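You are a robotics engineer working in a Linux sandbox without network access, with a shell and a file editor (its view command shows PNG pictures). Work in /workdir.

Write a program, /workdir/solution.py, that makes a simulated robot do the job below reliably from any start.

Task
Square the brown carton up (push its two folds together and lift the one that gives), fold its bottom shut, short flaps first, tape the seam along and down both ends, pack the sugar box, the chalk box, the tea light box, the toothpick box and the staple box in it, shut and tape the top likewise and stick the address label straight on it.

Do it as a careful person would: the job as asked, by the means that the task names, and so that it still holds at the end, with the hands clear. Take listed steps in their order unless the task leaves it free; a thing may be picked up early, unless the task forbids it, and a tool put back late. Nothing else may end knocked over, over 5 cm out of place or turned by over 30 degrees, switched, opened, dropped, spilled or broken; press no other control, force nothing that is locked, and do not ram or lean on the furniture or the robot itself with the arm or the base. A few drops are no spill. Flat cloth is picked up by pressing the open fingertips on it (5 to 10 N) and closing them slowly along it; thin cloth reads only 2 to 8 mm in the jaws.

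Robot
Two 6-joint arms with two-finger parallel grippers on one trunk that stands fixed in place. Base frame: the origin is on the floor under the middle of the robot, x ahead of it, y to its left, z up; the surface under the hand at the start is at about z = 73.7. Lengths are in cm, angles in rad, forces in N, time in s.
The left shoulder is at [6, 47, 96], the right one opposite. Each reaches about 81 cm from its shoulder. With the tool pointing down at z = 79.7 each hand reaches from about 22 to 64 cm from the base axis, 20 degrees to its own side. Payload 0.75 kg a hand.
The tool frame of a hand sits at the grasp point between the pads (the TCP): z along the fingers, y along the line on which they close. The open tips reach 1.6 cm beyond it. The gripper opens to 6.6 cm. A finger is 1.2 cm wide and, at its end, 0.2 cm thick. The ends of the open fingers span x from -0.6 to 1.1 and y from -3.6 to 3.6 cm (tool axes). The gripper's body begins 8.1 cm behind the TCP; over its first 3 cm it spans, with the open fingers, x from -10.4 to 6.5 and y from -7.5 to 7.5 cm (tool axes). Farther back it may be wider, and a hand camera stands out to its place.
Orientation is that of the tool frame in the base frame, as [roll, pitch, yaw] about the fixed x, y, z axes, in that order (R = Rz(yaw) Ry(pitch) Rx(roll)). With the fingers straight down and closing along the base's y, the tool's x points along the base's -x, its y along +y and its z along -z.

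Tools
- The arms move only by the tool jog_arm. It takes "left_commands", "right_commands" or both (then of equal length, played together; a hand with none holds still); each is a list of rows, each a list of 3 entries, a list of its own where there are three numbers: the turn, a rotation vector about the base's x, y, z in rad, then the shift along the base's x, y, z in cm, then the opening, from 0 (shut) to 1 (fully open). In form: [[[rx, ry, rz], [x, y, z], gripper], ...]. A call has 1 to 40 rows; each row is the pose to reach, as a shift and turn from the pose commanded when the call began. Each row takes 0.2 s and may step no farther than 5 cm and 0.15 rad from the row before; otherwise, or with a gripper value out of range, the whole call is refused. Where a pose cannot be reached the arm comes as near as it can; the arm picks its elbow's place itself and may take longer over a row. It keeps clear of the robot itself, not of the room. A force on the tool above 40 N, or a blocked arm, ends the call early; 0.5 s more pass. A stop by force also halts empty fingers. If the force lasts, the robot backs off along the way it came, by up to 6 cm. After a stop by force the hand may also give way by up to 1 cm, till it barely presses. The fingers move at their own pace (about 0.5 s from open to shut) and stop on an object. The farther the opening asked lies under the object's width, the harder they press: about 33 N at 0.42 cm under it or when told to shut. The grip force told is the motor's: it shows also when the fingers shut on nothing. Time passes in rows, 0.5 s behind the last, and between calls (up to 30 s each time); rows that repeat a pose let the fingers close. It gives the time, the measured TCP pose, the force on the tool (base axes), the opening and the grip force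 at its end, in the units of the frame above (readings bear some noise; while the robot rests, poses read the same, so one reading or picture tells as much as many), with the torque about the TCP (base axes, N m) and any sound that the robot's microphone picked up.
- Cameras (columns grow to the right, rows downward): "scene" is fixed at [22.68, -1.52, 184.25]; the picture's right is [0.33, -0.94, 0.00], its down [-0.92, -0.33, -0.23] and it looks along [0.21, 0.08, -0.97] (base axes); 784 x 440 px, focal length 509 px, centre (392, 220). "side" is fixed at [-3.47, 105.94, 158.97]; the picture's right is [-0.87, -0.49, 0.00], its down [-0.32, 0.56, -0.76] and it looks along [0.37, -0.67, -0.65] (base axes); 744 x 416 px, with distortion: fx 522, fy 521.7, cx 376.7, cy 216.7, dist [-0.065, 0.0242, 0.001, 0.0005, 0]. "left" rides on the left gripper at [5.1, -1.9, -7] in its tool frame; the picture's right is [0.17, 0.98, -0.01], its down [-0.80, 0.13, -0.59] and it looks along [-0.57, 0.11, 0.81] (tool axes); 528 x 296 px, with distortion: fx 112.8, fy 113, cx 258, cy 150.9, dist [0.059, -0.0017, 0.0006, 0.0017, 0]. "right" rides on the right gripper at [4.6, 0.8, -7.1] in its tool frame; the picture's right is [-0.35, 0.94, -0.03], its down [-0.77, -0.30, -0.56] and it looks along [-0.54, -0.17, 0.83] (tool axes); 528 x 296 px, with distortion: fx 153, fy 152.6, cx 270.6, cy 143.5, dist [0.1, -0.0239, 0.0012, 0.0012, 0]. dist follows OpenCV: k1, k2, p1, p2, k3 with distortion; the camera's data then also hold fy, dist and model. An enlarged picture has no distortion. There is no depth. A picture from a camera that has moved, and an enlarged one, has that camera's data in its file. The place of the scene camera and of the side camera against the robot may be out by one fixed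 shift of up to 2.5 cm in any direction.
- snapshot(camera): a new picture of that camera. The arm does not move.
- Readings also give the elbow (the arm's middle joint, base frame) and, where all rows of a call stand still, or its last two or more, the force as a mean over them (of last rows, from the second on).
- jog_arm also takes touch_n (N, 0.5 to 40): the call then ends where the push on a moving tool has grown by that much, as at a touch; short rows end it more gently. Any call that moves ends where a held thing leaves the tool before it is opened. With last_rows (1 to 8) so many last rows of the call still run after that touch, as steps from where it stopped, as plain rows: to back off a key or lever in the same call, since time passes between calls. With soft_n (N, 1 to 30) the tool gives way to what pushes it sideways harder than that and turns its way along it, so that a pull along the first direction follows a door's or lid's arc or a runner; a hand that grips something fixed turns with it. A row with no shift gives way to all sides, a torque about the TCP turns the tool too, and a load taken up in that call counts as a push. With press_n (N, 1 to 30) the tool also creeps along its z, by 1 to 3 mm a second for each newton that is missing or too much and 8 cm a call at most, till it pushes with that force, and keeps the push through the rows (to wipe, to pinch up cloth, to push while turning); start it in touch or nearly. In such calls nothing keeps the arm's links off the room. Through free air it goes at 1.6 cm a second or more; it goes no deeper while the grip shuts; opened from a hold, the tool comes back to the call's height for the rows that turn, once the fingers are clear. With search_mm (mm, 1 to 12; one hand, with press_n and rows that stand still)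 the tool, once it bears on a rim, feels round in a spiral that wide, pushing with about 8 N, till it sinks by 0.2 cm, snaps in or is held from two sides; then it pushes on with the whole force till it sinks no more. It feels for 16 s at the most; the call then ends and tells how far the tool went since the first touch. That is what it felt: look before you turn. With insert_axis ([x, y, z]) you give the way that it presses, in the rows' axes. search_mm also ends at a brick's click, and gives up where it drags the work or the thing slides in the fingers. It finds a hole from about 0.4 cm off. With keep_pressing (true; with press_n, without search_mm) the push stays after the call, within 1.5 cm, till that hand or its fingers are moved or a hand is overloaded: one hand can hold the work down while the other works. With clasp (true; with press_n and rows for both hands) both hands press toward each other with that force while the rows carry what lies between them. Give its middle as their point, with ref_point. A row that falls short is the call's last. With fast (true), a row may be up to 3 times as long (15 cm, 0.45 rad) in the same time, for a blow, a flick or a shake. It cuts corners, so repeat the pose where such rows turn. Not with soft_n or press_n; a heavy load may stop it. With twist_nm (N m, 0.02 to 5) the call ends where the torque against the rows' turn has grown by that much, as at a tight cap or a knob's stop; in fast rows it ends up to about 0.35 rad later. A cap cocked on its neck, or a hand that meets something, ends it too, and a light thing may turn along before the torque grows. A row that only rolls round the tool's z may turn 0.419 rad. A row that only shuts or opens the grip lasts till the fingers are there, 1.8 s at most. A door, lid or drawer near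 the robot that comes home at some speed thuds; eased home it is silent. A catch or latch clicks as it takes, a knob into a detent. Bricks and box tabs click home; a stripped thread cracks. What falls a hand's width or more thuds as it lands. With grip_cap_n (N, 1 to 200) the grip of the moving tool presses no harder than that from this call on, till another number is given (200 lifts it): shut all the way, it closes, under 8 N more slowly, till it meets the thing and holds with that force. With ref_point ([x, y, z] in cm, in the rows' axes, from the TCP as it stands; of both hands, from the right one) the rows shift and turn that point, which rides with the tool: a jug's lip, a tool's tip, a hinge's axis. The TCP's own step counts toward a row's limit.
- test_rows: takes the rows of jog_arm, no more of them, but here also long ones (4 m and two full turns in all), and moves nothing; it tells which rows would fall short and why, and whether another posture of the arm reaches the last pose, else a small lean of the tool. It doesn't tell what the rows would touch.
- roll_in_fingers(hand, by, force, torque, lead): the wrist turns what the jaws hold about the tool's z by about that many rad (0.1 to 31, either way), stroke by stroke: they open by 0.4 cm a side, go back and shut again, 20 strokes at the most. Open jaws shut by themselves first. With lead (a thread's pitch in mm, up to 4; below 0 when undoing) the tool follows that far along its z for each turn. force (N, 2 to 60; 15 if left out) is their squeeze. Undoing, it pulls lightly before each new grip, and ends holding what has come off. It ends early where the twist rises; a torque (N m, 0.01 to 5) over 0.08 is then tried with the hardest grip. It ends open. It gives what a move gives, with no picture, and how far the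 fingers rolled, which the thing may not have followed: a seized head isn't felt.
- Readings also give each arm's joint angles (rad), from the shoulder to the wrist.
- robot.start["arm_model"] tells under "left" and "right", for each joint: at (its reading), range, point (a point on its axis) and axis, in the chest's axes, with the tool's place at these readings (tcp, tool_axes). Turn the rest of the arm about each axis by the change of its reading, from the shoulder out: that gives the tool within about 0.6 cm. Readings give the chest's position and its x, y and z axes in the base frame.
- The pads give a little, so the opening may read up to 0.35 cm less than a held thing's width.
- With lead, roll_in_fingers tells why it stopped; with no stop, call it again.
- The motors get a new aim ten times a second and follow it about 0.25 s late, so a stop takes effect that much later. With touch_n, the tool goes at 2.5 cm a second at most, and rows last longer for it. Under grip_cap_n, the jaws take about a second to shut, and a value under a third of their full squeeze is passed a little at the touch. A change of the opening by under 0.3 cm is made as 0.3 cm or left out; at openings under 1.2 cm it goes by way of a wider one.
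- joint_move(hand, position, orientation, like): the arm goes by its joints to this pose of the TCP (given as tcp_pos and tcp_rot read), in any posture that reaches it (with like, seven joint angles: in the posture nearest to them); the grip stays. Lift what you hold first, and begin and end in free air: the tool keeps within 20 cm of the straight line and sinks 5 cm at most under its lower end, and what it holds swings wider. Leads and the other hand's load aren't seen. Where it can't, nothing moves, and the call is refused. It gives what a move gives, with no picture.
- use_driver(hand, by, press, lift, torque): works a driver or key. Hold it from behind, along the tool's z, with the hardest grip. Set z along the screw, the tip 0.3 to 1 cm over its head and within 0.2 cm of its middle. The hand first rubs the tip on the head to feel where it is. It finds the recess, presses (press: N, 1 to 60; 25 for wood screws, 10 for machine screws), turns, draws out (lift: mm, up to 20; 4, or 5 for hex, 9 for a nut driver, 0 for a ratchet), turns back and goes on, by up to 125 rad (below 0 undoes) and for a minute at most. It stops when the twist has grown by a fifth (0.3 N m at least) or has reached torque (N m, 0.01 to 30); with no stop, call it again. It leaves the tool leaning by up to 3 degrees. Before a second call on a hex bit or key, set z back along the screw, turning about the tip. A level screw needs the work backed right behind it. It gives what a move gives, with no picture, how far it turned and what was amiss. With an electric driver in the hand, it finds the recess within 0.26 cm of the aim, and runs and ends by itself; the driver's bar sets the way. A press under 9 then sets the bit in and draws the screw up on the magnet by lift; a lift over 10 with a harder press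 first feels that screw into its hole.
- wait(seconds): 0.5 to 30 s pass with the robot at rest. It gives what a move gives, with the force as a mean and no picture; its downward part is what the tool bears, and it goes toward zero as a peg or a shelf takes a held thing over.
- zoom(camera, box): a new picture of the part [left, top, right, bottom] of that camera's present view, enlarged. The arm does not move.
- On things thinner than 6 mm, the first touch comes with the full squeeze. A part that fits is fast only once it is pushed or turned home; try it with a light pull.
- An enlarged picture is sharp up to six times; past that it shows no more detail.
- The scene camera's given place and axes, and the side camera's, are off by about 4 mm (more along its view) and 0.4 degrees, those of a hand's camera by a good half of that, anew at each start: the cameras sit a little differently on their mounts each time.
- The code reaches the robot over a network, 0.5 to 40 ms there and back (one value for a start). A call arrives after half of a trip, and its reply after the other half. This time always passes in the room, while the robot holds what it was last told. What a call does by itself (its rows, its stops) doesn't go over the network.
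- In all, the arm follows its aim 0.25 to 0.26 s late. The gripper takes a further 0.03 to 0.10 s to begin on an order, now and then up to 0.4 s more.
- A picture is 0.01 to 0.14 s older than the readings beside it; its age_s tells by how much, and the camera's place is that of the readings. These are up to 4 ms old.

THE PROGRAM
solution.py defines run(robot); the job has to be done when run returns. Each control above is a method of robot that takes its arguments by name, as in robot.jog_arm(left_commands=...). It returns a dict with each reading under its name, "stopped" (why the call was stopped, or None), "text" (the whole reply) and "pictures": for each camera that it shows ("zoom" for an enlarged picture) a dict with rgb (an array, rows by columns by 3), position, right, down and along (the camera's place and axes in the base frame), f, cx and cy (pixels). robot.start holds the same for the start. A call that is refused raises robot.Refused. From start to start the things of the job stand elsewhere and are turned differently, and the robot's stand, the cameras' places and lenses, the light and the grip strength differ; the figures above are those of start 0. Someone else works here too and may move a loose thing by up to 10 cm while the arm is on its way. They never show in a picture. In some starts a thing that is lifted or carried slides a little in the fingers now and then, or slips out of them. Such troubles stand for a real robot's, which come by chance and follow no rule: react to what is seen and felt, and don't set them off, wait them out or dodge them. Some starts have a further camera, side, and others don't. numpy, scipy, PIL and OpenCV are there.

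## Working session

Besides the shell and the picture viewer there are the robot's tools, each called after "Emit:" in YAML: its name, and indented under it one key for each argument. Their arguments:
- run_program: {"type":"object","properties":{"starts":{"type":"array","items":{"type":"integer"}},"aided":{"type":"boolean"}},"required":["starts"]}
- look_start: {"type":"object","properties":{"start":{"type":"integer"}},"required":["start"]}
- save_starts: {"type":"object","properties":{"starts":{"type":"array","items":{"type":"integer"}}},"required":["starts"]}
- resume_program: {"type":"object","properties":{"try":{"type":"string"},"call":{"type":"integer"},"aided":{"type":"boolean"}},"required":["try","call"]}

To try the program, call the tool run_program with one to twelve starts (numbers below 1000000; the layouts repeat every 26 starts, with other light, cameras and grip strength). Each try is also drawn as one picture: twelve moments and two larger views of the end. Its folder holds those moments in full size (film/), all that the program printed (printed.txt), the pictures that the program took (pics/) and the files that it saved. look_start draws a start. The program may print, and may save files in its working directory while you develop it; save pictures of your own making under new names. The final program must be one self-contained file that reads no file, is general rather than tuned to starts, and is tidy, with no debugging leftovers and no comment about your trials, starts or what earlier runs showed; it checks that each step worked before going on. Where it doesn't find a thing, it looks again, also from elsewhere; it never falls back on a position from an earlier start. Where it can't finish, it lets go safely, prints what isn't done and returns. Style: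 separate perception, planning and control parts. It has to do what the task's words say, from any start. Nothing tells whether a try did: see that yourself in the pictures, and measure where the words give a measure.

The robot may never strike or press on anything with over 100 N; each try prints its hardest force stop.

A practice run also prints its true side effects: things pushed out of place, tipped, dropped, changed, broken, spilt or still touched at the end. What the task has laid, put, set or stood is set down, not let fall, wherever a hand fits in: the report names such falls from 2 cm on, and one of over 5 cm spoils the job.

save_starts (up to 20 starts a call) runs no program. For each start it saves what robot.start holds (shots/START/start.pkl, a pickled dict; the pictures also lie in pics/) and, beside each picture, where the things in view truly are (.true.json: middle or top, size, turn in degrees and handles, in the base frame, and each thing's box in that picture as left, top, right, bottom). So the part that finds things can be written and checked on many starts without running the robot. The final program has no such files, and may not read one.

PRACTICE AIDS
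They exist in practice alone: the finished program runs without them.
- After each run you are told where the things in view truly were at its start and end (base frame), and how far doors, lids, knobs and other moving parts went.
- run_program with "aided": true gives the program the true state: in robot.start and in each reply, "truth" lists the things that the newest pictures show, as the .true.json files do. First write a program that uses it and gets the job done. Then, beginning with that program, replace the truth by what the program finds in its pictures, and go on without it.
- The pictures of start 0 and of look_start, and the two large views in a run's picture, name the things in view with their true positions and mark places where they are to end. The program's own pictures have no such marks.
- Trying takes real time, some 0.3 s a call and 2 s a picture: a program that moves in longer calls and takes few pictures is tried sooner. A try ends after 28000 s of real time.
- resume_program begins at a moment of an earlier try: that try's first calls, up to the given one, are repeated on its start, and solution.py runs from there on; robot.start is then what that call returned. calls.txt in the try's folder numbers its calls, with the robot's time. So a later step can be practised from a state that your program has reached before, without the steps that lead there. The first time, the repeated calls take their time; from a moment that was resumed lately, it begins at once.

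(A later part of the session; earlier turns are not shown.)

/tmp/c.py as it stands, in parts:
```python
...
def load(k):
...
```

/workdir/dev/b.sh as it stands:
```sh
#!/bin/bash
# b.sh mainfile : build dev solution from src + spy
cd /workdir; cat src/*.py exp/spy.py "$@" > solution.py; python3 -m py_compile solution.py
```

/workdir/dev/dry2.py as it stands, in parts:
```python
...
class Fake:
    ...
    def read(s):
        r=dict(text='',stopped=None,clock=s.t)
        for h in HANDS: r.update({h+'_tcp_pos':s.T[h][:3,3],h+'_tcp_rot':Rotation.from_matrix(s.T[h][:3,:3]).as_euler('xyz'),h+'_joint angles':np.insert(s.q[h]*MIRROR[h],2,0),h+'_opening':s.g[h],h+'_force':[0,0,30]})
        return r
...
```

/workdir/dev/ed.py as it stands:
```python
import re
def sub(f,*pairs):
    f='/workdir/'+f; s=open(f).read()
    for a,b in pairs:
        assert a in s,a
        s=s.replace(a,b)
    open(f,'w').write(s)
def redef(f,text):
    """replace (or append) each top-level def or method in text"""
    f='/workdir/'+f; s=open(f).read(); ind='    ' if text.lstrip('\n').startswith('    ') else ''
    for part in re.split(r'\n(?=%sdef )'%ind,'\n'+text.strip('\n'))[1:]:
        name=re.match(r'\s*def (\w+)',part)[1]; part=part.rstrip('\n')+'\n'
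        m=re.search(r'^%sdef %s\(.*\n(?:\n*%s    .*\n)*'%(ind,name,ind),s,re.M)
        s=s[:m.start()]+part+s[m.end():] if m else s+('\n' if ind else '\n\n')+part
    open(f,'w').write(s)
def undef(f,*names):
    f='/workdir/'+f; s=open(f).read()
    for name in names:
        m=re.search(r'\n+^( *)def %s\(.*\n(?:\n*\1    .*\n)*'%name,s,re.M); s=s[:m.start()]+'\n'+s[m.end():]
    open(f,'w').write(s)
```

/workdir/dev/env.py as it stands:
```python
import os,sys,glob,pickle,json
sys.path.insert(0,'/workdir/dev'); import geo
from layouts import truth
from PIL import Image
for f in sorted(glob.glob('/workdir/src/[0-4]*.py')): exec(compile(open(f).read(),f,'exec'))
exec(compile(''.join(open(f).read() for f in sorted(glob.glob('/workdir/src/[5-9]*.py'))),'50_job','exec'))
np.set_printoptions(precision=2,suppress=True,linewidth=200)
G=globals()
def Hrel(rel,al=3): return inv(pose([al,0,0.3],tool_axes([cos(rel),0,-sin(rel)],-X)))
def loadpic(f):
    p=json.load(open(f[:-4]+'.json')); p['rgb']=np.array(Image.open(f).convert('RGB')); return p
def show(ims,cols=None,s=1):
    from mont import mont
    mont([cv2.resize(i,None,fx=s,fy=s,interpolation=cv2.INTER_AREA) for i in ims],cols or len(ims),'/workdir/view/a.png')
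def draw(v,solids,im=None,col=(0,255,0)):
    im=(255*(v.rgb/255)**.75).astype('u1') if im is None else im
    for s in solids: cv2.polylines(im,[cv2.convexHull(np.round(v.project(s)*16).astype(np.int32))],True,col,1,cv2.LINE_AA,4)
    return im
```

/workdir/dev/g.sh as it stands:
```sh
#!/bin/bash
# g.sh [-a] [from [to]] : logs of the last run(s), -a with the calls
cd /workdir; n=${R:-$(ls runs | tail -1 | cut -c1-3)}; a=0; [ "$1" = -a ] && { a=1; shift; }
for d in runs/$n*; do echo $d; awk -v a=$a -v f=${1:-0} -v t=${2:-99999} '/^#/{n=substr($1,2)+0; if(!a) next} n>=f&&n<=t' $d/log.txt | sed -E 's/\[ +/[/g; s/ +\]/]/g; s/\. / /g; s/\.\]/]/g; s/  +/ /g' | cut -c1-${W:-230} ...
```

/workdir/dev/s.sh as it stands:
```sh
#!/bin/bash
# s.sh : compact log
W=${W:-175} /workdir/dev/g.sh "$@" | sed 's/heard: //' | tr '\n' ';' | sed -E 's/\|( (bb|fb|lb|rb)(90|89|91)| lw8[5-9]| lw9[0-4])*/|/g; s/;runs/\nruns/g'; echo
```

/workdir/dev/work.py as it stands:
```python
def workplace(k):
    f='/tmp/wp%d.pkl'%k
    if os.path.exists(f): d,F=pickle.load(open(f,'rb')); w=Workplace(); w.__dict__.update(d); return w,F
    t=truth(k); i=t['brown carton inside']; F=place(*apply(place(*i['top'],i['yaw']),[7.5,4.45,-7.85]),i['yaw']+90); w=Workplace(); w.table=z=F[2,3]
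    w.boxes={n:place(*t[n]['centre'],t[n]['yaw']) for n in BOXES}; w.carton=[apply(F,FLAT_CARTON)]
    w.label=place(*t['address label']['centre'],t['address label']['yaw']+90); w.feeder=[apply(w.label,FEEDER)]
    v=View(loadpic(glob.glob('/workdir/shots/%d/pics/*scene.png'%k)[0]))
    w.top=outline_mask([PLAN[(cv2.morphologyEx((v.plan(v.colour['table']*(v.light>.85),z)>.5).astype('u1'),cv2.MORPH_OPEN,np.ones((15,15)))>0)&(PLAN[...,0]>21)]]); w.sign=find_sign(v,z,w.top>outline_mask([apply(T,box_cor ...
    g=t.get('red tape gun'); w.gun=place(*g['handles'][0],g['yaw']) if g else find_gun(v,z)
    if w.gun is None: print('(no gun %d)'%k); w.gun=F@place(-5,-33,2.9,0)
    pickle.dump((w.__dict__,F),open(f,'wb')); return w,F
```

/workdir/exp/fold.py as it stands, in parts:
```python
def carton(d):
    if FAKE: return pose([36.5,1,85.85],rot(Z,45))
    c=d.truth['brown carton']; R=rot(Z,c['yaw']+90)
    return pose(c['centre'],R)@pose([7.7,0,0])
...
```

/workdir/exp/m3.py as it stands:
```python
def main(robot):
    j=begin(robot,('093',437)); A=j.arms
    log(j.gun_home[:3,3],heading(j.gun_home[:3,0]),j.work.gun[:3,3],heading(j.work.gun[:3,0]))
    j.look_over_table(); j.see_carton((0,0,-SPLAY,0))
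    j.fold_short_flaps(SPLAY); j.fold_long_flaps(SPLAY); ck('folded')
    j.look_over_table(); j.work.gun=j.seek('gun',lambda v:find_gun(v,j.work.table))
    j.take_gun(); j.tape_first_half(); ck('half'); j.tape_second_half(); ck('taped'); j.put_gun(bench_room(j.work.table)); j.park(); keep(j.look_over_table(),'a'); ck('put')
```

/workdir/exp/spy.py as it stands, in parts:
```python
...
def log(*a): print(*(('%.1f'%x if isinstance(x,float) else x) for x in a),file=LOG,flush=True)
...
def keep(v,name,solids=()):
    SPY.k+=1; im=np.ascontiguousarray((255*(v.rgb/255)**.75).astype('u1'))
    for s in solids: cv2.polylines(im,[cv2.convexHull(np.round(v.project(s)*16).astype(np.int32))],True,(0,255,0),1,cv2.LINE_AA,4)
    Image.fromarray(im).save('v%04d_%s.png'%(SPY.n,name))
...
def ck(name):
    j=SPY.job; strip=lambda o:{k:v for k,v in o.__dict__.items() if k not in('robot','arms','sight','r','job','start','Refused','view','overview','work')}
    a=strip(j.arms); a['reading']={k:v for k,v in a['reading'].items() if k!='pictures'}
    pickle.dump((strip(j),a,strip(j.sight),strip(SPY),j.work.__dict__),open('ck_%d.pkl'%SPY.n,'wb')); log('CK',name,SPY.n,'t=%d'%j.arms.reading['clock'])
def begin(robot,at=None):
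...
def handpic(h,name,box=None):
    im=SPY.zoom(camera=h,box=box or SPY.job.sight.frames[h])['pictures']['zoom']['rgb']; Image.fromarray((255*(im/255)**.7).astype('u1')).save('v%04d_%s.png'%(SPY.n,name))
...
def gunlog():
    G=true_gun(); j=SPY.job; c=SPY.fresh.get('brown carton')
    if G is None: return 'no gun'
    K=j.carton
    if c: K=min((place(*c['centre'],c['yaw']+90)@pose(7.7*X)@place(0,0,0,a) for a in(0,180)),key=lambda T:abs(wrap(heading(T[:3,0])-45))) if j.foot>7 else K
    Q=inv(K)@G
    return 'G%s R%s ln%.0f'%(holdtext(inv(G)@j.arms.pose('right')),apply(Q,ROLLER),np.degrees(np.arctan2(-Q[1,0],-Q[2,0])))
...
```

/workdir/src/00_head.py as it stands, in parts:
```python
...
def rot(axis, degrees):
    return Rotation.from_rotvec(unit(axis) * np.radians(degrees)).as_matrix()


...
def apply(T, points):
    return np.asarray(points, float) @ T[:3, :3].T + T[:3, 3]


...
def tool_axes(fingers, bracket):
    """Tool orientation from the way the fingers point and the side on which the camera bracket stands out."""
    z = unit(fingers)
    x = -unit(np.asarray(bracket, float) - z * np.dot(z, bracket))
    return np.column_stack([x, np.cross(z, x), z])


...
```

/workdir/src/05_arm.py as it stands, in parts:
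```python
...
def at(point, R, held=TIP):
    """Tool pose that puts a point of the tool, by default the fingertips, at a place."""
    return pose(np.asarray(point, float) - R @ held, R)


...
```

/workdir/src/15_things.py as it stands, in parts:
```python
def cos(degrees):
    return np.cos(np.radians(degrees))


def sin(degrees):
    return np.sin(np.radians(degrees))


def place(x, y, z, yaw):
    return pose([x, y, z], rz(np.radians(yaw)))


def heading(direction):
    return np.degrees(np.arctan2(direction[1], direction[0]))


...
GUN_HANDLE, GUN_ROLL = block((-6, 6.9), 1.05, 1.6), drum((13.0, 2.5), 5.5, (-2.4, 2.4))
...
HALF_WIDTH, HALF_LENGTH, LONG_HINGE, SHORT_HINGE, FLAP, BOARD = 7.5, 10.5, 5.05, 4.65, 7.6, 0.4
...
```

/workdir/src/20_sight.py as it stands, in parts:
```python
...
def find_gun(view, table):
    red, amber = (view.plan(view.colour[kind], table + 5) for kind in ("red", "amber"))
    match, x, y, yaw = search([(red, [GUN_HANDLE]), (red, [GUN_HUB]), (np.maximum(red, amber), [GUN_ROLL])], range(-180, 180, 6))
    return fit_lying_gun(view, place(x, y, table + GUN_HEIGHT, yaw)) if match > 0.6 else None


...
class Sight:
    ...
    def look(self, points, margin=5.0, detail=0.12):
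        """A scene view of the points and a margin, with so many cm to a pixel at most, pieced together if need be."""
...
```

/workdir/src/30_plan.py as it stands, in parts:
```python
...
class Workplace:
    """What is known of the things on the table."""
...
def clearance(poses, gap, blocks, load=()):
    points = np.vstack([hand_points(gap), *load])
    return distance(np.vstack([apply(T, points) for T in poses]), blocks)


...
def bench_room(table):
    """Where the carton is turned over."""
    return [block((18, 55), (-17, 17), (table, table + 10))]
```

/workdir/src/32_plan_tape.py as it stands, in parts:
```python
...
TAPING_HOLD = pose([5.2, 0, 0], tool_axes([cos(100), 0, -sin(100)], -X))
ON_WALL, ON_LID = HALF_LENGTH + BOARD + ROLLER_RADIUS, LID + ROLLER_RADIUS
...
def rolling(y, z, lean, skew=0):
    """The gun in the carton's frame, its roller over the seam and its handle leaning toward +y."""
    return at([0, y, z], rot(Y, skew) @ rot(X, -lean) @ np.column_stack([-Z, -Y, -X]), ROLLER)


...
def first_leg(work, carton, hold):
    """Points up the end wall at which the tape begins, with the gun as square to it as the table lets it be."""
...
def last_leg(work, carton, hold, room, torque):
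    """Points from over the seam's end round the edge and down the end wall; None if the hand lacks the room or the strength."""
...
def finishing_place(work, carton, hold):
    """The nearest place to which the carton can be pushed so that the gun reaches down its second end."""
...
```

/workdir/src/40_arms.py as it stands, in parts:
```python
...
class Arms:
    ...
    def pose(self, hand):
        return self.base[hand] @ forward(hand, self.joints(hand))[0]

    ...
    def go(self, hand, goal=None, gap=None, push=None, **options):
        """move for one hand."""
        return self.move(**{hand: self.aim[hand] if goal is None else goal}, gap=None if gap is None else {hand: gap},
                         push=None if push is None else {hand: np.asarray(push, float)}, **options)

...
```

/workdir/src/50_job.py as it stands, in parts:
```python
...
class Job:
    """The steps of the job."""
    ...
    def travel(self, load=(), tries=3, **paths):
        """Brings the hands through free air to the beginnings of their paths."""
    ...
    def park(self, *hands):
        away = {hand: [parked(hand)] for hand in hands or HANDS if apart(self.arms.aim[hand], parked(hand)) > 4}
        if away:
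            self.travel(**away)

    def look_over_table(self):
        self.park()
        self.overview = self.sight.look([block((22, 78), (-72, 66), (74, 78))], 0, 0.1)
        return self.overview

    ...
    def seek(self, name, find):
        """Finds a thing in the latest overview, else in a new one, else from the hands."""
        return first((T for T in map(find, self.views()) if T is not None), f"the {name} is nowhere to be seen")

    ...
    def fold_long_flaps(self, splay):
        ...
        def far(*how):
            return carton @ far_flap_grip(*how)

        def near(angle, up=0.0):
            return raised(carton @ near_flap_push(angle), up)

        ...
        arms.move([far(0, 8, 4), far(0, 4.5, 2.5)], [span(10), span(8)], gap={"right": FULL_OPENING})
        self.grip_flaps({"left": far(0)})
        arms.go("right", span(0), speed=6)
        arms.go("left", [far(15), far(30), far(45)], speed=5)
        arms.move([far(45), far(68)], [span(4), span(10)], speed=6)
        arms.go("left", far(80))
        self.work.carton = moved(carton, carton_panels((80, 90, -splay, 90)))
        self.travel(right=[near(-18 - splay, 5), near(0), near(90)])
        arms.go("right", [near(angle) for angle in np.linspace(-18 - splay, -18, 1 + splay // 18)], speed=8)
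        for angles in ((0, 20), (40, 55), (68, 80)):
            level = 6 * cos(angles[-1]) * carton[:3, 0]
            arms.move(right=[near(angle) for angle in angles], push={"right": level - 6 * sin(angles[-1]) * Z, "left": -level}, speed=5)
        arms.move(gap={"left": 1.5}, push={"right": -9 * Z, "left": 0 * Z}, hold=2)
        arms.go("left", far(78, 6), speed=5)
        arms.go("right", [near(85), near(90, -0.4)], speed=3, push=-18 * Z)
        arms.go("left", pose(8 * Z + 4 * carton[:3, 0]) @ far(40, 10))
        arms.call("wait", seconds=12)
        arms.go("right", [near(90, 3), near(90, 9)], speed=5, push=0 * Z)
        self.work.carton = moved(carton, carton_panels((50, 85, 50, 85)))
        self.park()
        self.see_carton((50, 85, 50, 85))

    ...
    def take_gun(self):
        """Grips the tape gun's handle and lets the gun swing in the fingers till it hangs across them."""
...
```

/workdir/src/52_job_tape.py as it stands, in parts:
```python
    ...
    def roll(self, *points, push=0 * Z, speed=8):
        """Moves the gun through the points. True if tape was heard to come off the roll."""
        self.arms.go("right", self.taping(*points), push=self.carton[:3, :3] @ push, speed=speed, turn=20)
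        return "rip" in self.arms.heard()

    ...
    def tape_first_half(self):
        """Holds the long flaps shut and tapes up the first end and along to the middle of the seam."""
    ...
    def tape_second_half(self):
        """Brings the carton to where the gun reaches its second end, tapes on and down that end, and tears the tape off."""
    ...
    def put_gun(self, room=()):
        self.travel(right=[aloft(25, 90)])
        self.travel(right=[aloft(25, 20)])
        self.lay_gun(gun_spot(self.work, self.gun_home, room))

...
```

```bash
cd /workdir && W=200 dev/g.sh -a 457 471 | sed 's/ lw87//; s/ rb90//; s/ [lfb]b90//g'
```

```text
runs/094_start18
#457 l [30.5 16.4 94.5] e [0.1 -0.2 0.1] F [0 0 3] o 5.0 | bt-56 lt80 rt79 C[41.3 5.5 79.2] -46 90
#458 l [32.6 14 92.6] e [-0.2 -0 -0.2] F [-2 2 2] o 5.0 r [32.3 -2.1 91] e [-0.2 -0 0.2] F [2 0 2] o 6.6 | bt-56 lt80 rt79 C[41.3 5.5 79.2] -46 90
#459 l [35.9 10.8 90.1] e [-0.1 -0.1 -0.3] F [-2 2 2] o 5.0 | bt-56 lt80 rt79 C[41.3 5.5 79.2] -46 90
#460 l [36 10.8 90] e [0.1 -0 -0.3] F [-3 3 3] o 0.2 | bt-56 lt80 rt79 C[41.3 5.5 79.2] -46 90
#461 r [32.5 -2 83.1] e [-0.1 0 0.3] F [-4 -6 2] o 6.6 | bt-56 lt90 rt96 C[41.3 5.5 79.2] -46 90
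#462 l [33.4 8.2 88.9] e [0.4 0.3 0.1] F [1 1 2] o 0.3 | bt-56 ft38 lt91 rt96 C[41.4 5.5 79.3] -46 91
#463 l [32.5 7.1 87.2] e [0.5 0.1 0.3] F [0 3 3] o 0.4 r [32.6 -2.2 92.6] e [0.1 -0.1 -0.2] F [3 4 0] o 6.6 | bt-56 ft63 lt89 rt87 C[41.4 5.5 79.4] -46 90
#464 l [32.2 6.7 86.1] e [0.4 -0 0.3] F [1 2 3] o 0.4 | bt-56 ft77 lt89 rt88 C[41.4 5.5 79.6] -46 90
#465 r [21.2 -5.4 92.3] e [-0.1 -0.2 0.1] F [1 -1 2] o 6.6 | bt-56 ft77 lt89 C[41.4 5.5 79.5] -46 90
#466 r [26.3 0.1 90.3] e [-0.2 -0 0.3] F [-4 -8 3] o 6.6 | bt-15 ft75 lt89 C[42 5.4 79.5] -49 91
#467 l [31.9 6.6 85.9] e [0.2 -0.1 0.2] F [3 4 3] o 0.4 r [29.3 2.7 90.3] e [0.2 -0 0.2] F [-5 -6 0] o 6.6 | bt27 ft77 lt89 rt88 C[41 4.6 79.4] -50 90
#468 l [31.8 6.6 86] e [0.1 -0.2 0.2] F [1 3 0] o 0.4 r [31.3 4.3 88.5] e [0.2 -0.2 0.1] F [-3 -2 4] o 6.6 | bt55 ft77 lt89 rt89 C[41 4.6 79.4] -50 90
#469 l [31.9 6.6 85.9] e [0.1 -0.1 0.2] F [0 4 1] o 0.4 r [32.1 4.9 86.4] e [0.2 -0.3 0.3] F [-2 -4 6] o 6.6 | bt77 ft77 lt89 rt89 C[41 4.6 79.4] -50 90
#470 l [31.8 6.5 85.9] e [0.1 -0.3 0.2] F [1 0 2] o 1.5 r [32 5 86.4] e [0.2 -0.2 0.2] F [-3 -4 7] o 6.6 | bt73 ft70 lt89 rt89 C[41.1 4.6 79.2] -51 90
#471 l [29.4 9.3 86.6] e [1.5 -1.8 -0.6] F [2 -3 -4] o 1.5 | bt74 ft71 lt89 rt89 C[41.1 4.6 79.2] -51 90
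 !471 left hand out of reach, approached as far as the arm can: row 5 (row 5: the arm would meet the robot's body; short by 0.6 cm and 0.0 rad) [-1.33, 0.43, 2.42, 2.28, 1.12, 1.64] [0.97, 0.53, 1.56,
```

```bash
cd /workdir && python3 - <<'E'
exec(open('dev/ed.py').read())
redef('src/30_plan.py','''
def far_flap_grip(tilt, angle, back=0.0, up=0.0):
    """The left hand holding the far long flap by its end. As the flap comes down, a tilt keeps the wrist over the platform."""
    corner = pose([BOARD / 2, 7.8, 5.8], rot(Z, np.interp(angle, [30, 75], [0, -tilt]) * (1 + back / 4)))
    return pose([HALF_WIDTH, 0, LONG_HINGE + up], rot(Y, -angle)) @ corner @ at(back * Y, tool_axes([0, -cos(15), -sin(15)], -Z))
''')
sub('src/50_job.py',('far_flap_grip(*how)','far_flap_grip(12 if splay else 0, *how)'),('far(78, 6)','far(78, 4.5)'),
('arms.go("right", [near(angle) for angle in np.linspace(-18 - splay, -18, 1 + splay // 18)], speed=8)','arms.go("right", near(-18 - splay))'),
('((0, 20), (40, 55), (68, 80))','((-splay, -splay / 2), (0, 20), (40, 55), (68, 80))'))
E
python3 dev/dry2.py 'upright(j,5.45);j.carton=pose(-.8*X)@j.carton;j.work.boxes={};j.work.carton=moved(j.carton,carton_panels((0,0,-58,0),lower=False));j.fold_short_flaps(58);j.fold_long_flaps(58)' 18 8; dev/b.sh exp/m3.py
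```

```text
18 31 calls 97s fold_long_flaps/l/hit=-0.1
8 31 calls 97s fold_long_flaps/l/hit=-0.1
```

Emit:
resume_program:
  try: "093_start18"
  call: 437
  aided: true

```text
start 18: the program ran to its end; ended at 1057 s after 71 calls; force stops 0; side effects: branch carton back top is still touched; branch carton front top is still touched; tape gun is still touched; picture: runs/095_start18/film.png
truly, at the start (base frame, cm): brown carton middle [46.1, 15.1, 74.1], turned -104.0 degrees; sugar box middle [58.1, 31.8, 75.7], turned 43.0 degrees; brown carton inside top [41.8, 16.2, 81.8], turned -104.0 degrees; chalk box middle [65.6, 15.1, 75.0], turned 61.0 degrees; tea light box middle [50.9, 48.5, 75.6], turned -110.0 degrees; toothpick box middle [45.1, 36.9, 75.6], turned 15.0 degrees; staple box middle [64.5, 41.4, 75.2], turned -37.0 degrees; address label middle [41.4, -36.5, 81.4], turned -104.0 degrees; brown carton back bottom flap middle [33.9, 2.7, 75.0], turned to 0.0 degrees (shut 90.0, open 0.0); brown carton back wall middle [42.5, 0.5, 75.0], turned to 178.0 degrees (shut 90.0, open 0.0); red tape gun middle [38.6, -18.1, 76.8], turned 13.0 degrees; brown carton front bottom flap middle [37.5, 17.2, 74.1], turned to 0.0 degrees (shut 90.0, open 0.0); brown carton back top flap middle [51.1, -1.6, 75.0], turned to 0.0 degrees (shut 90.0, open 0.0); brown carton left bottom flap middle [38.6, 20.1, 74.7], turned to 0.0 degrees (shut 90.0, open 0.0); brown carton left wall middle [46.9, 18.0, 74.7], turned to 2.0 degrees (shut 90.0, open 0.0); brown carton front top flap middle [54.8, 12.9, 74.1], turned to 0.0 degrees (shut 90.0, open 0.0)
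truly, at the end (base frame, cm): brown carton middle [41.1, 4.8, 79.2], turned -49.0 degrees; sugar box middle [34.6, -1.4, 76.2], turned -141.0 degrees; chalk box middle [34.8, -1.2, 79.1], turned 40.0 degrees; staple box middle [36.8, 0.0, 81.6], turned -138.0 degrees; address label middle [41.4, -36.5, 81.4], turned -104.0 degrees; brown carton left top flap middle [31.1, 4.8, 83.8], turned to 90.0 degrees (shut 90.0, open 0.0); brown carton left wall middle [28.5, 7.6, 79.2], turned to 87.4 degrees (shut 90.0, open 0.0); red tape gun middle [52.1, -22.0, 82.2], turned 137.0 degrees; brown carton front top flap middle [38.2, 2.3, 84.2], turned to 90.3 degrees (shut 90.0, open 0.0); brown carton back top flap middle [32.8, -3.2, 84.2], turned to 90.3 degrees (shut 90.0, open 0.0); brown carton back wall middle [29.9, -5.7, 79.2], turned to 92.6 degrees (shut 90.0, open 0.0); brown carton right top flap middle [39.9, -5.8, 83.8], turned to 90.0 degrees (shut 90.0, open 0.0); label feeder middle [43.9, -37.1, 77.7], turned -104.0 degrees; brown carton right wall middle [42.5, -8.5, 79.2], turned to 87.4 degrees (shut 90.0, open 0.0); leaflet middle [81.6, 3.0, 87.2], turned -99.0 degrees
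truly, parts that move: brown carton back bottom flap turns from 90 (shut) to 0 (open) degrees: 0 at the start, 0 to 90.1 on the way, 90 at the end; brown carton back wall turns from 90 (shut) to 0 (open) degrees: 178 at the start, 92.6 to 178 on the way, 92.6 at the end; brown carton front bottom flap turns from 90 (shut) to 0 (open) degrees: 0 at the start, 0 to 90.1 on the way, 90 at the end; brown carton back top flap turns from 90 (shut) to 0 (open) degrees: 0 at the start, -64.8 to 90.3 on the way, 90.3 at the end; brown carton left bottom flap turns from 90 (shut) to 0 (open) degrees: 0 at the start, 0 to 89.8 on the way, 89.7 at the end; brown carton left wall turns from 90 (shut) to 0 (open) degrees: 2 at the start, 2 to 87.5 on the way, 87.4 at the end; brown carton front top flap turns from 90 (shut) to 0 (open) degrees: 0 at the start, -1.4 to 90.3 on the way, 90.3 at the end; brown carton right top flap turns from 90 (shut) to 0 (open) degrees: -0.8 at the start, -0.8 to 132.1 on the way, 90 at the end
```

```bash
cd /workdir && dev/s.sh
```

```text
runs/095_start18;[30 -21.8 76.9] 13.6 [27.7 -41 76.9] 61.6; fit#444 [0.2 0.8] 0 [3 -6 -2 -9 0] err 0.0 0.4 0 | ; fit#454 [-0.2 -0] 0 [2 -2 -6 1 7] err 0.0 0.2 -0 | bt-56 lb90 lt80 lw87 rb90 rt80; fit#479 [-0.5 0.1] -3 [4 2 13 0 0] err -0.0 0.3 0 | ;CK folded 479 t=1005; fit#499 [0 0.1] -0 [3 0 0 0 0] err -0.0 0.2 0 | bt90 fb90 ft90 lb90 lt90 lw87; held#500 [4.6 0 -0.1] rel109 tw1 ca-0 G[4.5 -0 -0] rel109 tw0 ca-0 R[-2.9 -14.8 5.2] ln-73;FAIL [('tape_first_half', 1668), ('stick', 1711), ('check', 1270)] <run_path>.Halt: the tape did not stick;
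```

```bash
cd /workdir && W=230 dev/g.sh -a 497 509 | sed -E 's/\|.*C\[/C[/'; R=085 dev/g.sh -a 183 200 | head -1;  R=088 dev/g.sh -a 188 197 | sed -E 's/\|.*C\[/C[/'; python3 - <<'E'
from PIL import Image
im=Image.open('/workdir/runs/095_start18/film.png'); print(im.size); w,h=im.size
im.crop((0,int(h*.55),w,h)).resize((1000,int(1000*h*.45/w))).save('/workdir/view/a.png')
E
```

```text
runs/095_start18
#497 l [30.3 4.4 84.7] e [-0.4 -0.3 -0.2] F [-2 -1 11] o 6.6 C[41.1 4.8 79.2] -49 90
#498 r [59.9 -23.2 86.5] e [-0.1 -0 -0.4] F [1 0 -2] o 2.2 C[41.1 4.8 79.2] -49 90
 fit#499 [0 0.1] -0 [3 0 0 0 0] err -0.0 0.2 0 | bb90 bt90 fb90 ft90 lb90 lt90 lw87
 held#500 [4.6 0 -0.1] rel109 tw1 ca-0 G[4.5 -0 -0] rel109 tw0 ca-0 R[-2.9 -14.8 5.2] ln-73
#501 r [59.5 -22.4 85.1] e [-0.1 0 -0.4] F [0 0 -2] o 2.2 C[41.1 4.8 79.2] -49 90
#502 r [58.6 -21.4 84.8] e [0 -0.1 -0.3] F [4 -2 -1] o 2.2 C[41.1 4.8 79.2] -49 90
#503 r [58.6 -21.3 84.9] e [-0 0 -0.2] F [4 -4 -1] o 2.2 C[41.1 4.8 79.2] -49 90
#504 r [58.6 -21.3 84.9] e [-0 -0 -0.3] F [5 -6 0] o 2.2 C[41.1 4.8 79.2] -49 90
#505 r [58.6 -21.3 84.8] e [-0 -0 -0.3] F [5 -6 -3] o 2.2 C[41.1 4.8 79.2] -49 90
#506 r [58.5 -21.4 84.8] e [-0.1 -0.1 -0.4] F [7 -5 -2] o 2.2 C[41.1 4.8 79.2] -49 90
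#507 r [57.6 -22.9 83.7] e [-0.1 -0.1 -0.4] F [12 -5 -10] o 2.2 C[41.1 4.8 79.2] -49 90
#508 r [57.1 -23.5 84.1] e [-0.1 -0.2 -0.5] F [12 -5 -10] o 2.2 C[41.1 4.8 79.2] -49 90
FAIL [('tape_first_half', 1668), ('stick', 1711), ('check', 1270)] <run_path>.Halt: the tape did not stick
runs/085_start18
runs/088_start18
#190 r [58.3 -21.5 88.5] e [-0.2 0.1 -0.4] F [1 0 -1] o 2.2 R [-0.3 -13.3 2] C[29.9 -4.4 86.6] -46 90
#191 r [57.4 -20.7 88.1] e [-0.1 -0.1 -0.5] F [6 -4 -2] o 2.2 R [-0.3 -12.1 1.6] C[29.9 -4.3 86.6] -46 90
 !191 heard: rip
#192 r [57.3 -20.8 89.8] e [-0.2 -0.3 -0.6] F [10 -1 -9] o 2.2 R [-0.4 -12.1 3.2] C[29.9 -4.3 86.6] -46 90
#193 r [57.3 -20.8 91.5] e [-0.3 -0.2 -0.7] F [9 -2 -10] o 2.2 R [-0.5 -12 4.6] C[29.9 -4.3 86.6] -46 90
 !193 heard: rip
#194 r [58.1 -21.4 91.2] e [0.1 -0.2 -0.5] F [-5 -2 -2] o 2.2 R [-0.2 -13 4.6] C[29.9 -4.3 86.6] -46 90
#195 r [43.5 -5.6 112.3] e [-0.1 0 -0.5] F [1 1 -9] o 2.2 R [-0.3 -9.7 7.1] C[29.9 -4.3 86.6] -46 90
 held#196 [5.9 0 0] rel101 tw-1 ca0 G[5.1 -0.2 0.2] rel101 tw-0 ca1 R[-0.3 -10.6 6.9] ln10
#197 r [43.6 -5.4 111.7] e [-0 -0 -0.1] F [0 -2 -2] o 2.2 R [-0.1 -9.5 7.1] C[29.9 -4.3 86.6] -46 90
(1280, 1000)
```

View /workdir/view/a.png

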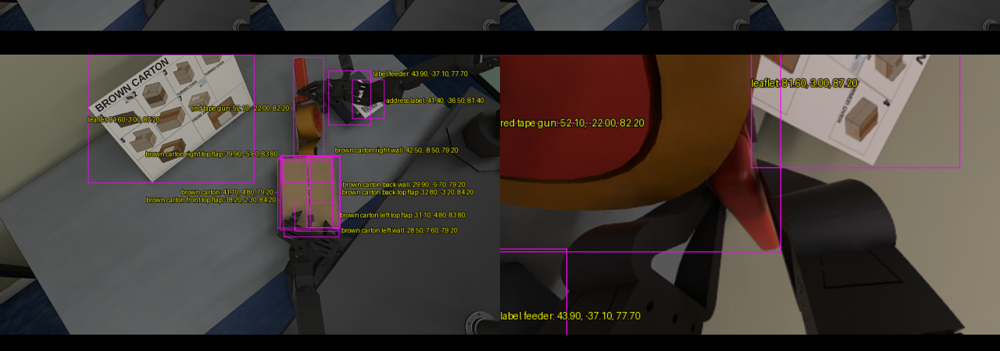

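```bash
cd /workdir; cat > dev/ckload.py <<'E'
exec(open('/workdir/dev/env.py').read())
def ckload(run,n):
    d=pickle.load(open(glob.glob('/workdir/runs/%s*/ck_%d.pkl'%(run,n))[0],'rb'))
    j=Job.__new__(Job); j.__dict__.update(d[0]); j.work=Workplace(); j.work.__dict__.update(d[4]); return j
E
cat > /tmp/t.py <<'E'
exec(open('/workdir/dev/ckload.py').read()); exec(open('/workdir/dev/work.py').read())
j=ckload('095',479); print(first_leg(j.work,j.carton,TAPING_HOLD))
for k in range(26):
    w,F=workplace(k); w.boxes={}; w.gun=None; C=place(36,.5,w.table+5.45,45); l=first_leg(w,C,TAPING_HOLD); C2=finishing_place(w,C,TAPING_HOLD); m=last_leg(w,C2,TAPING_HOLD,.8,11)
    print(k,w.label[:2,3].round().astype(int),l[0][3],m[-1][2:],end='; ')
E
python3 /tmp/t.py
```

```text
[(-12.05, 2.4, -66, 30), (-12.05, 4.2, -76, 30), (-12.05, 6.0, -80, 30)]
0 [ 51 -40] 30 (86, 16); 1 [ 39 -39] 10 (86, 12); 2 [ 43 -47] 5 (86, 12); 3 [ 59 -37] 30 (86, 16); 4 [ 30 -43] 0 (86, 12); 5 [ 38 -52] 0 (86, 16); 6 [ 43 -47] 5 (86, 12); 7 [ 34 -44] 10 (86, 20); 8 [ 35 -41] 10 (86, 20); 9 [ 44 -49] 0 (86, 12); 10 [ 48 -38] 30 (86, 12); 11 [ 53 -44] 0 (86, 12); 12 [ 52 -41] 30 (86, 8); 13 [ 43 -44] 10 (86, 12); 14 [ 36 -42] 10 (86, 16); 15 [ 47 -46] 5 (86, 12); 16 [ 55 -40] 30 (86, 12); 17 [ 53 -50] 0 (86, 12); 18 [ 41 -36] 10 (86, 16); 19 [ 50 -34] 30 (86, 12); 20 [ 53 -47] 0 (86, 12); 21 [ 36 -63] 0 (86, 16); 22 [ 41 -37] 30 (86, 12); 23 [ 55 -43] 30 (86, 12); 24 [ 41 -46] 5 (86, 12); 25 [ 55 -39] 30 (86, 12); 
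```

```bash
cd /workdir && cat > /tmp/t.py <<'E'
exec(open('/workdir/dev/ckload.py').read()); exec(open('/workdir/dev/work.py').read())
def tab(work,carton,hold=TAPING_HOLD):
    def point(z, skew):
        leans = (lean for lean in range(-76, 0, 2) if apply(carton @ rolling(0, z, lean, skew), GUN_ROLL)[:, 2].min() > work.table + 0.7)
        return -ON_WALL, z, next(leans), skew
    legs = [[point(z, skew) for z in (2.4, 4.2, 6.0)] for skew in range(0, 31, 5)]
    return [round(float(clearance([carton @ pose(-back * Y) @ rolling(*point) @ hold for point in leg for back in (0, 3)],2.0, work.feeder)),1) for leg in legs],round(float(clearance([carton @ pose(-3 * Y) @ rolling(*point) @ hold for point in legs[2]],2.0, work.sign)),1)
j=ckload('095',479); print(tab(j.work,j.carton))
for k in (0,3,10,12,16,18,19,22,23,25):
    w,F=workplace(k); w.boxes={}; w.gun=None; C=place(36,.5,w.table+5.45,45)
    print(k,w.label[:2,3].round().astype(int),int(heading(w.label[:3,0])),tab(w,C))
E
python3 /tmp/t.py
cat > exp/m3.py <<'E'
def main(robot):
    j=begin(robot,('095',479)); A=j.arms
    j.look_over_table(); j.work.gun=j.seek('gun',lambda v:find_gun(v,j.work.table))
    j.take_gun(); ck('gun')
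    global first_leg
    _f=first_leg; first_leg=lambda *a:[(*p[:2],max(p[2],-76),15) for p in _f(*a)]
    SPY.gunlog=1
    j.tape_first_half(); ck('half'); j.tape_second_half(); ck('taped'); j.put_gun(bench_room(j.work.table)); j.park(); keep(j.look_over_table(),'a'); ck('put')
E
dev/b.sh exp/m3.py
```

```text
([-1.0, -0.5, -0.6, -0.7, -0.7, -0.2, 0.4], 14.8)
0 [ 51 -40] 18 ([0.2, 0.2, 0.1, 0.2, 0.2, 0.8, 1.2], 25.5)
3 [ 59 -37] 12 ([-0.2, -0.0, -0.1, -0.1, 0.3, 0.5, 1.1], 23.8)
10 [ 48 -38] 12 ([-0.6, -0.6, -0.8, -0.7, -0.6, 0.1, 0.6], 21.5)
12 [ 52 -41] 8 ([0.6, 1.5, 1.4, 1.4, 1.3, 1.6, 2.3], 32.6)
16 [ 55 -40] -20 ([0.7, 0.7, 0.6, 1.0, 1.1, 1.2, 1.5], 16.6)
18 [ 41 -36] -14 ([-1.0, 0.6, 1.9, 1.9, 1.6, 1.4, 1.9], 11.2)
19 [ 50 -34] 4 ([-3.5, -3.2, -2.6, -1.6, -1.3, -0.9, -0.0], 28.5)
22 [ 41 -37] 4 ([-1.1, 0.5, 1.8, 2.2, 1.8, 1.7, 2.1], 20.4)
23 [ 55 -43] 49 ([1.1, 1.1, 1.0, 1.3, 1.6, 1.6, 1.8], 40.4)
25 [ 55 -39] 9 ([0.6, 0.5, 0.4, 0.4, 0.3, 0.8, 1.4], 15.0)
```

```bash
cd /workdir && cat > /tmp/t.py <<'E'
exec(open('/workdir/dev/ckload.py').read()); exec(open('/workdir/dev/work.py').read())
def tab(work,carton,lean=-66,hold=TAPING_HOLD):
    return [round(float(clearance([carton @ rolling(-ON_WALL-b,z,lean,skew) @ hold for b,z in ((0,2.4),(1.5,2.7),(2,6.4))],2.0, work.feeder)),1) for skew in (0,6,12)]
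j=ckload('095',479); print(tab(j.work,j.carton))
for k in (0,3,10,12,16,18,19,22,23,25):
    w,F=workplace(k); w.boxes={}; w.gun=None; C=place(36,.5,w.table+5.45,45)
    print(k,tab(w,C),tab(w,C,-62),tab(w,pose(2*Y)@C),tab(w,C@pose(3*Y)))
E
python3 /tmp/t.py
sed -i 's/max(p\[2\],-76),15/-66,8/' exp/m3.py; dev/b.sh exp/m3.py
```

```text
[-0.2, -0.2, -0.1]
0 [1.6, 1.5, 1.5] [1.4, 1.7, 2.5] [2.8, 3.4, 3.4] [3.7, 4.1, 4.1]
3 [1.0, 1.0, 1.1] [0.9, 1.2, 1.9] [2.6, 2.6, 2.6] [4.0, 3.9, 3.9]
10 [-0.5, -0.6, 0.2] [-0.2, 0.3, 1.3] [1.1, 1.2, 1.2] [1.8, 1.8, 1.8]
12 [2.7, 2.7, 2.7] [2.7, 2.8, 3.4] [3.5, 4.6, 4.6] [4.5, 5.1, 5.0]
16 [2.1, 2.1, 2.2] [2.0, 2.2, 2.8] [3.9, 3.8, 3.8] [5.0, 5.0, 5.0]
18 [-0.4, 1.5, 2.5] [0.5, 2.5, 3.2] [-0.2, 1.7, 3.7] [0.4, 1.9, 3.0]
19 [-2.1, -1.6, -1.0] [-1.3, -0.8, -0.1] [-1.6, -0.9, -0.1] [-1.4, -0.7, -0.1]
22 [-0.6, 1.6, 3.1] [0.2, 2.5, 3.4] [-0.4, 1.7, 4.0] [0.2, 1.9, 2.8]
23 [2.5, 2.5, 2.6] [2.4, 2.6, 3.1] [4.2, 4.2, 4.2] [5.5, 5.5, 5.5]
25 [1.7, 1.6, 1.6] [1.6, 1.8, 2.5] [3.7, 3.6, 3.6] [4.2, 4.0, 4.0]
```

Emit:
resume_program:
  try: "095_start18"
  call: 479
  aided: true

```text
start 18: the program ran to its end; ended at 1167 s after 87 calls; force stops 0; side effects: none; picture: runs/096_start18/film.png
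truly, at the start (base frame, cm): brown carton middle [46.1, 15.1, 74.1], turned -104.0 degrees; sugar box middle [58.1, 31.8, 75.7], turned 43.0 degrees; brown carton inside top [41.8, 16.2, 81.8], turned -104.0 degrees; chalk box middle [65.6, 15.1, 75.0], turned 61.0 degrees; tea light box middle [50.9, 48.5, 75.6], turned -110.0 degrees; toothpick box middle [45.1, 36.9, 75.6], turned 15.0 degrees; staple box middle [64.5, 41.4, 75.2], turned -37.0 degrees; address label middle [41.4, -36.5, 81.4], turned -104.0 degrees; brown carton back bottom flap middle [33.9, 2.7, 75.0], turned to 0.0 degrees (shut 90.0, open 0.0); brown carton back wall middle [42.5, 0.5, 75.0], turned to 178.0 degrees (shut 90.0, open 0.0); red tape gun middle [38.6, -18.1, 76.8], turned 13.0 degrees; brown carton front bottom flap middle [37.5, 17.2, 74.1], turned to 0.0 degrees (shut 90.0, open 0.0); brown carton back top flap middle [51.1, -1.6, 75.0], turned to 0.0 degrees (shut 90.0, open 0.0); brown carton left bottom flap middle [38.6, 20.1, 74.7], turned to 0.0 degrees (shut 90.0, open 0.0); brown carton left wall middle [46.9, 18.0, 74.7], turned to 2.0 degrees (shut 90.0, open 0.0); brown carton front top flap middle [54.8, 12.9, 74.1], turned to 0.0 degrees (shut 90.0, open 0.0)
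truly, at the end (base frame, cm): brown carton middle [51.8, -6.9, 79.2], turned -52.0 degrees; sugar box middle [45.0, -12.8, 76.2], turned -144.0 degrees; chalk box middle [45.2, -12.6, 79.1], turned 38.0 degrees; staple box middle [47.2, -11.4, 81.6], turned -141.0 degrees; address label middle [41.4, -36.5, 81.4], turned -104.0 degrees
truly, parts that move: brown carton back bottom flap turns from 90 (shut) to 0 (open) degrees: 0 at the start, 0 to 90.1 on the way, 90 at the end; brown carton back wall turns from 90 (shut) to 0 (open) degrees: 178 at the start, 92.6 to 178 on the way, 92.6 at the end; brown carton front bottom flap turns from 90 (shut) to 0 (open) degrees: 0 at the start, 0 to 90.1 on the way, 90 at the end; brown carton back top flap turns from 90 (shut) to 0 (open) degrees: 0 at the start, -64.8 to 90.3 on the way, 90.2 at the end; brown carton left bottom flap turns from 90 (shut) to 0 (open) degrees: 0 at the start, 0 to 89.8 on the way, 89.7 at the end; brown carton left wall turns from 90 (shut) to 0 (open) degrees: 2 at the start, 2 to 87.5 on the way, 87.4 at the end; brown carton front top flap turns from 90 (shut) to 0 (open) degrees: 0 at the start, -1.4 to 90.3 on the way, 90.3 at the end; brown carton right top flap turns from 90 (shut) to 0 (open) degrees: -0.8 at the start, -0.8 to 132.1 on the way, 90 at the end
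```

```bash
cd /workdir && dev/s.sh; W=230 dev/g.sh -a 501 507 | sed -E 's/\|.*C\[/C[/'
```

```text
runs/096_start18;CK gun 495 t=1035; fit#500 [0 0.1] -0 [3 0 0 0 0] err -0.0 0.2 0 | bt90 fb90 ft90 lb90 lt90 lw87; held#501 [4.7 0 -0.2] rel112 tw1 ca-0 G[4.6 -0 -0.1] rel111 tw1 ca-0 R[-3.7 -15 4.5] ln-67; !503 rip; !505 rip; held#508 [5.5 0 -0.3] rel111 tw-0 ca0 G[4.4 -0.2 -0.2] rel111 tw0 ca-1 R[-0.3 -10.2 7] ln10; !510 rip; !511 rip; !512 rip; !513 rip;CK half 513 t=1068; !514 rip; fit#523 [0.4 0.4] -3 [2 0 0 0 0] err 0.0 0.3 -0 | bt90 fb90 ft90 lb90 lt90 lw87 rt90; !534 rip; !535 rip; !536 rip; !539 rip; held#544 [5.2 0 -0.3] rel109 tw1 ca-0 G[4.2 0 -0.2] rel109 tw1 ca-0 R[0.3 12.1 3.2] ln82; !546 rip; !547 rip; !552 snap;CK taped 552 t=1140;CK put 566 t=1166;
runs/096_start18
#502 r [58.9 -24 87.7] e [0.5 -0.6 1] F [-1 -2 11] o 2.2 R [0.1 -14.7 2.1] C[41.1 4.8 79.2] -49 90
#503 r [57.4 -22.3 86] e [-0.1 -0.1 -0.3] F [5 -3 -1] o 2.2 R [-0.2 -12.1 1.7] C[41.1 4.8 79.2] -49 90
 !503 heard: rip
#504 r [57.3 -22.2 87.6] e [-0.1 0.1 -0.5] F [7 -2 -11] o 2.2 R [-0.2 -12 3.2] C[41.1 4.8 79.2] -49 90
#505 r [57.4 -22.1 89.4] e [-0.1 0.2 -0.5] F [7 -2 -11] o 2.2 R [-0.2 -12 4.9] C[41.1 4.8 79.2] -49 90
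 !505 heard: rip
#506 r [57.9 -23 89.2] e [-0.1 -0.1 -0.3] F [-4 -1 -1] o 2.2 R [-0.2 -12.9 4.9] C[41.1 4.8 79.2] -49 90
#507 r [43.1 -6.9 106.1] e [-0.2 -0.1 -0.5] F [-1 1 -10] o 2.2 R [-0.4 -9.7 7.2] C[41.1 4.8 79.2] -49 90
 held#508 [5.5 0 -0.3] rel111 tw-0 ca0 G[4.4 -0.2 -0.2] rel111 tw0 ca-1 R[-0.3 -10.2 7] ln10
```

```bash
cd /workdir; cat > exp/m3.py <<'E'
def main(robot):
    j=begin(robot,('096',495)); A=j.arms
    global first_leg
    first_leg=lambda *a:[(-ON_WALL,z,l,20) for z,l in ((2.5,-60),(4.2,-66),(6,-72))]
    SPY.gunlog=1; _s=Job.stick
    def st(s,pts,inw,f):
        Job.stick=_s
        for sk in (28,25,22,19,16):
            p=(*pts[0][:3],sk); s.roll(np.add(p,[-1,0,0,0])); r=s.roll(p,push=5.5*Y,speed=3); log(sk,r,gunlog())
            if r: break
            s.roll(np.add(p,[-1,0,0,0]))
        _s(s,[(*q[:3],k) for q,k in zip(pts,(sk,sk,sk))],inw,f)
    Job.stick=st
    j.tape_first_half(); j.tape_second_half(); ck('taped'); j.put_gun(bench_room(j.work.table)); j.park(); keep(j.sight.look(j.work.carton),'a'); ck('put')
    for h,s in (('left',1),('right',-1)):
        j.travel(**{h:[j.carton@at([0,s*21,10],tool_axes([0,-s,-1],Z))]}); handpic(h,'b'); j.park()
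E
dev/b.sh exp/m3.py
```

```text
(no output)
```

Emit:
resume_program:
  try: "096_start18"
  call: 495
  aided: true

```text
start 18: the program ran to its end; ended at 1201 s after 88 calls; force stops 0; side effects: none; picture: runs/097_start18/film.png
truly, at the start (base frame, cm): brown carton middle [46.1, 15.1, 74.1], turned -104.0 degrees; sugar box middle [58.1, 31.8, 75.7], turned 43.0 degrees; brown carton inside top [41.8, 16.2, 81.8], turned -104.0 degrees; chalk box middle [65.6, 15.1, 75.0], turned 61.0 degrees; tea light box middle [50.9, 48.5, 75.6], turned -110.0 degrees; toothpick box middle [45.1, 36.9, 75.6], turned 15.0 degrees; staple box middle [64.5, 41.4, 75.2], turned -37.0 degrees; address label middle [41.4, -36.5, 81.4], turned -104.0 degrees; brown carton back bottom flap middle [33.9, 2.7, 75.0], turned to 0.0 degrees (shut 90.0, open 0.0); brown carton back wall middle [42.5, 0.5, 75.0], turned to 178.0 degrees (shut 90.0, open 0.0); red tape gun middle [38.6, -18.1, 76.8], turned 13.0 degrees; brown carton front bottom flap middle [37.5, 17.2, 74.1], turned to 0.0 degrees (shut 90.0, open 0.0); brown carton back top flap middle [51.1, -1.6, 75.0], turned to 0.0 degrees (shut 90.0, open 0.0); brown carton left bottom flap middle [38.6, 20.1, 74.7], turned to 0.0 degrees (shut 90.0, open 0.0); brown carton left wall middle [46.9, 18.0, 74.7], turned to 2.0 degrees (shut 90.0, open 0.0); brown carton front top flap middle [54.8, 12.9, 74.1], turned to 0.0 degrees (shut 90.0, open 0.0)
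truly, at the end (base frame, cm): brown carton middle [52.5, -7.8, 79.2], turned -52.0 degrees; address label middle [41.4, -36.5, 81.4], turned -104.0 degrees
truly, parts that move: brown carton back bottom flap turns from 90 (shut) to 0 (open) degrees: 0 at the start, 0 to 0 on the way, 0 at the end; brown carton back wall turns from 90 (shut) to 0 (open) degrees: 178 at the start, 92.6 to 178 on the way, 92.6 at the end; brown carton front bottom flap turns from 90 (shut) to 0 (open) degrees: 0 at the start, 0 to 0 on the way, 0 at the end; brown carton back top flap turns from 90 (shut) to 0 (open) degrees: 0 at the start, 0 to 90.3 on the way, 90.3 at the end; brown carton left bottom flap turns from 90 (shut) to 0 (open) degrees: 0 at the start, 0 to 0 on the way, 0 at the end; brown carton left wall turns from 90 (shut) to 0 (open) degrees: 2 at the start, 2 to 87.4 on the way, 87.4 at the end; brown carton front top flap turns from 90 (shut) to 0 (open) degrees: 0 at the start, 0 to 90.3 on the way, 90.3 at the end; brown carton right top flap turns from 90 (shut) to 0 (open) degrees: 88.7 at the start, 88.7 to 90 on the way, 90 at the end
```

```bash
cd /workdir && dev/s.sh; W=230 dev/g.sh -a 499 504 | sed -E 's/\|.*C\[/C[/'|grep '^#'; python3 - <<'E'
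from PIL import Image; import glob
d=sorted(glob.glob('/workdir/runs/*'))[-1]
a=Image.open(glob.glob(d+'/v*_a.png')[0]); b=[Image.open(f) for f in sorted(glob.glob(d+'/v*_b.png'))]
o=Image.new('RGB',(1100,380)); o.paste(a.resize((380,380)),(0,0))
for i,m in enumerate(b): w,h=m.size; o.paste(m.crop((w//2-h//4,h//8,w//2+h//4,h//8+h//2)).resize((360,360)),(380+360*i,0))
o.save('/workdir/view/a.png')
E
```

```text
runs/097_start18; fit#500 [0 0.1] -0 [3 0 0 0 0] err -0.0 0.2 0 | bt90 ft90 lt90 lw87 rt90; held#501 [4.7 0 -0.2] rel111 tw1 ca-0 G[4.6 -0.1 -0.2] rel110 tw1 ca0 R[-3.6 -15 5.1] ln-65;28 False G[4.6 -0.1 -0.1] rel111 tw0 ca0 R[-0.2 -12.2 1.4] ln-61;25 False G[4.6 -0 -0.1] rel111 tw-0 ca-0 R[-0.3 -12.2 1.3] ln-60;22 False G[4.7 -0.1 -0.1] rel111 tw-0 ca0 R[-0.2 -12.2 1.2] ln-59; !513 rip;19 True G[4.7 -0.1 -0.1] rel111 tw-0 ca-1 R[-0.5 -12.2 1.2] ln-58; !519 rip; !520 rip; held#523 [5.6 0 -0] rel103 tw-0 ca0 G[4.4 -0.2 -0.2] rel103 tw0 ca-1 R[2.1 -10.4 6.7] ln10; !524 rip; !530 rip; !531 rip; !532 rip; fit#542 [0.3 0.5] -3 [0 0 0 0 0] err 0.1 0.1 0 | bt90 ft90 lt90 lw87 rt90; !548 rip; !554 rip; !555 rip; !556 rip; !559 rip; held#563 [4.9 0 -0.3] rel104 tw1 ca-0 G[3.9 -0 -0.2] rel105 tw1 ca-0 R[-1.1 11.8 3.8] ln84; !565 rip; !566 rip; !571 snap;CK taped 571 t=1158;CK put 580 t=1185;FAIL [('travel', 1287), ('route', 723)] <run_path>.Halt: the right hand cannot reach [60 -31 91];
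#499 r [59.5 -22.9 88.9] e [-0.1 -0.2 -0.4] F [1 0 0] o 2.2 R [-0.4 -15.3 3.7] C[41.1 4.8 79.2] -49 90
#502 r [59 -21.9 87.5] e [-0.2 -0 -0.4] F [1 0 -2] o 2.2 R [-0.5 -13.5 2.3] C[41.1 4.8 79.2] -49 90
#503 r [59.4 -21 86.6] e [-0.1 -0 -0.4] F [1 -1 -9] o 2.2 R [-0.3 -13.1 2] C[41.1 4.8 79.2] -49 90
#504 r [58.7 -20.2 86.7] e [-0.1 0 -0.3] F [9 0 -8] o 2.2 R [-0.3 -12.1 1.9] C[41.1 4.8 79.2] -49 90
```

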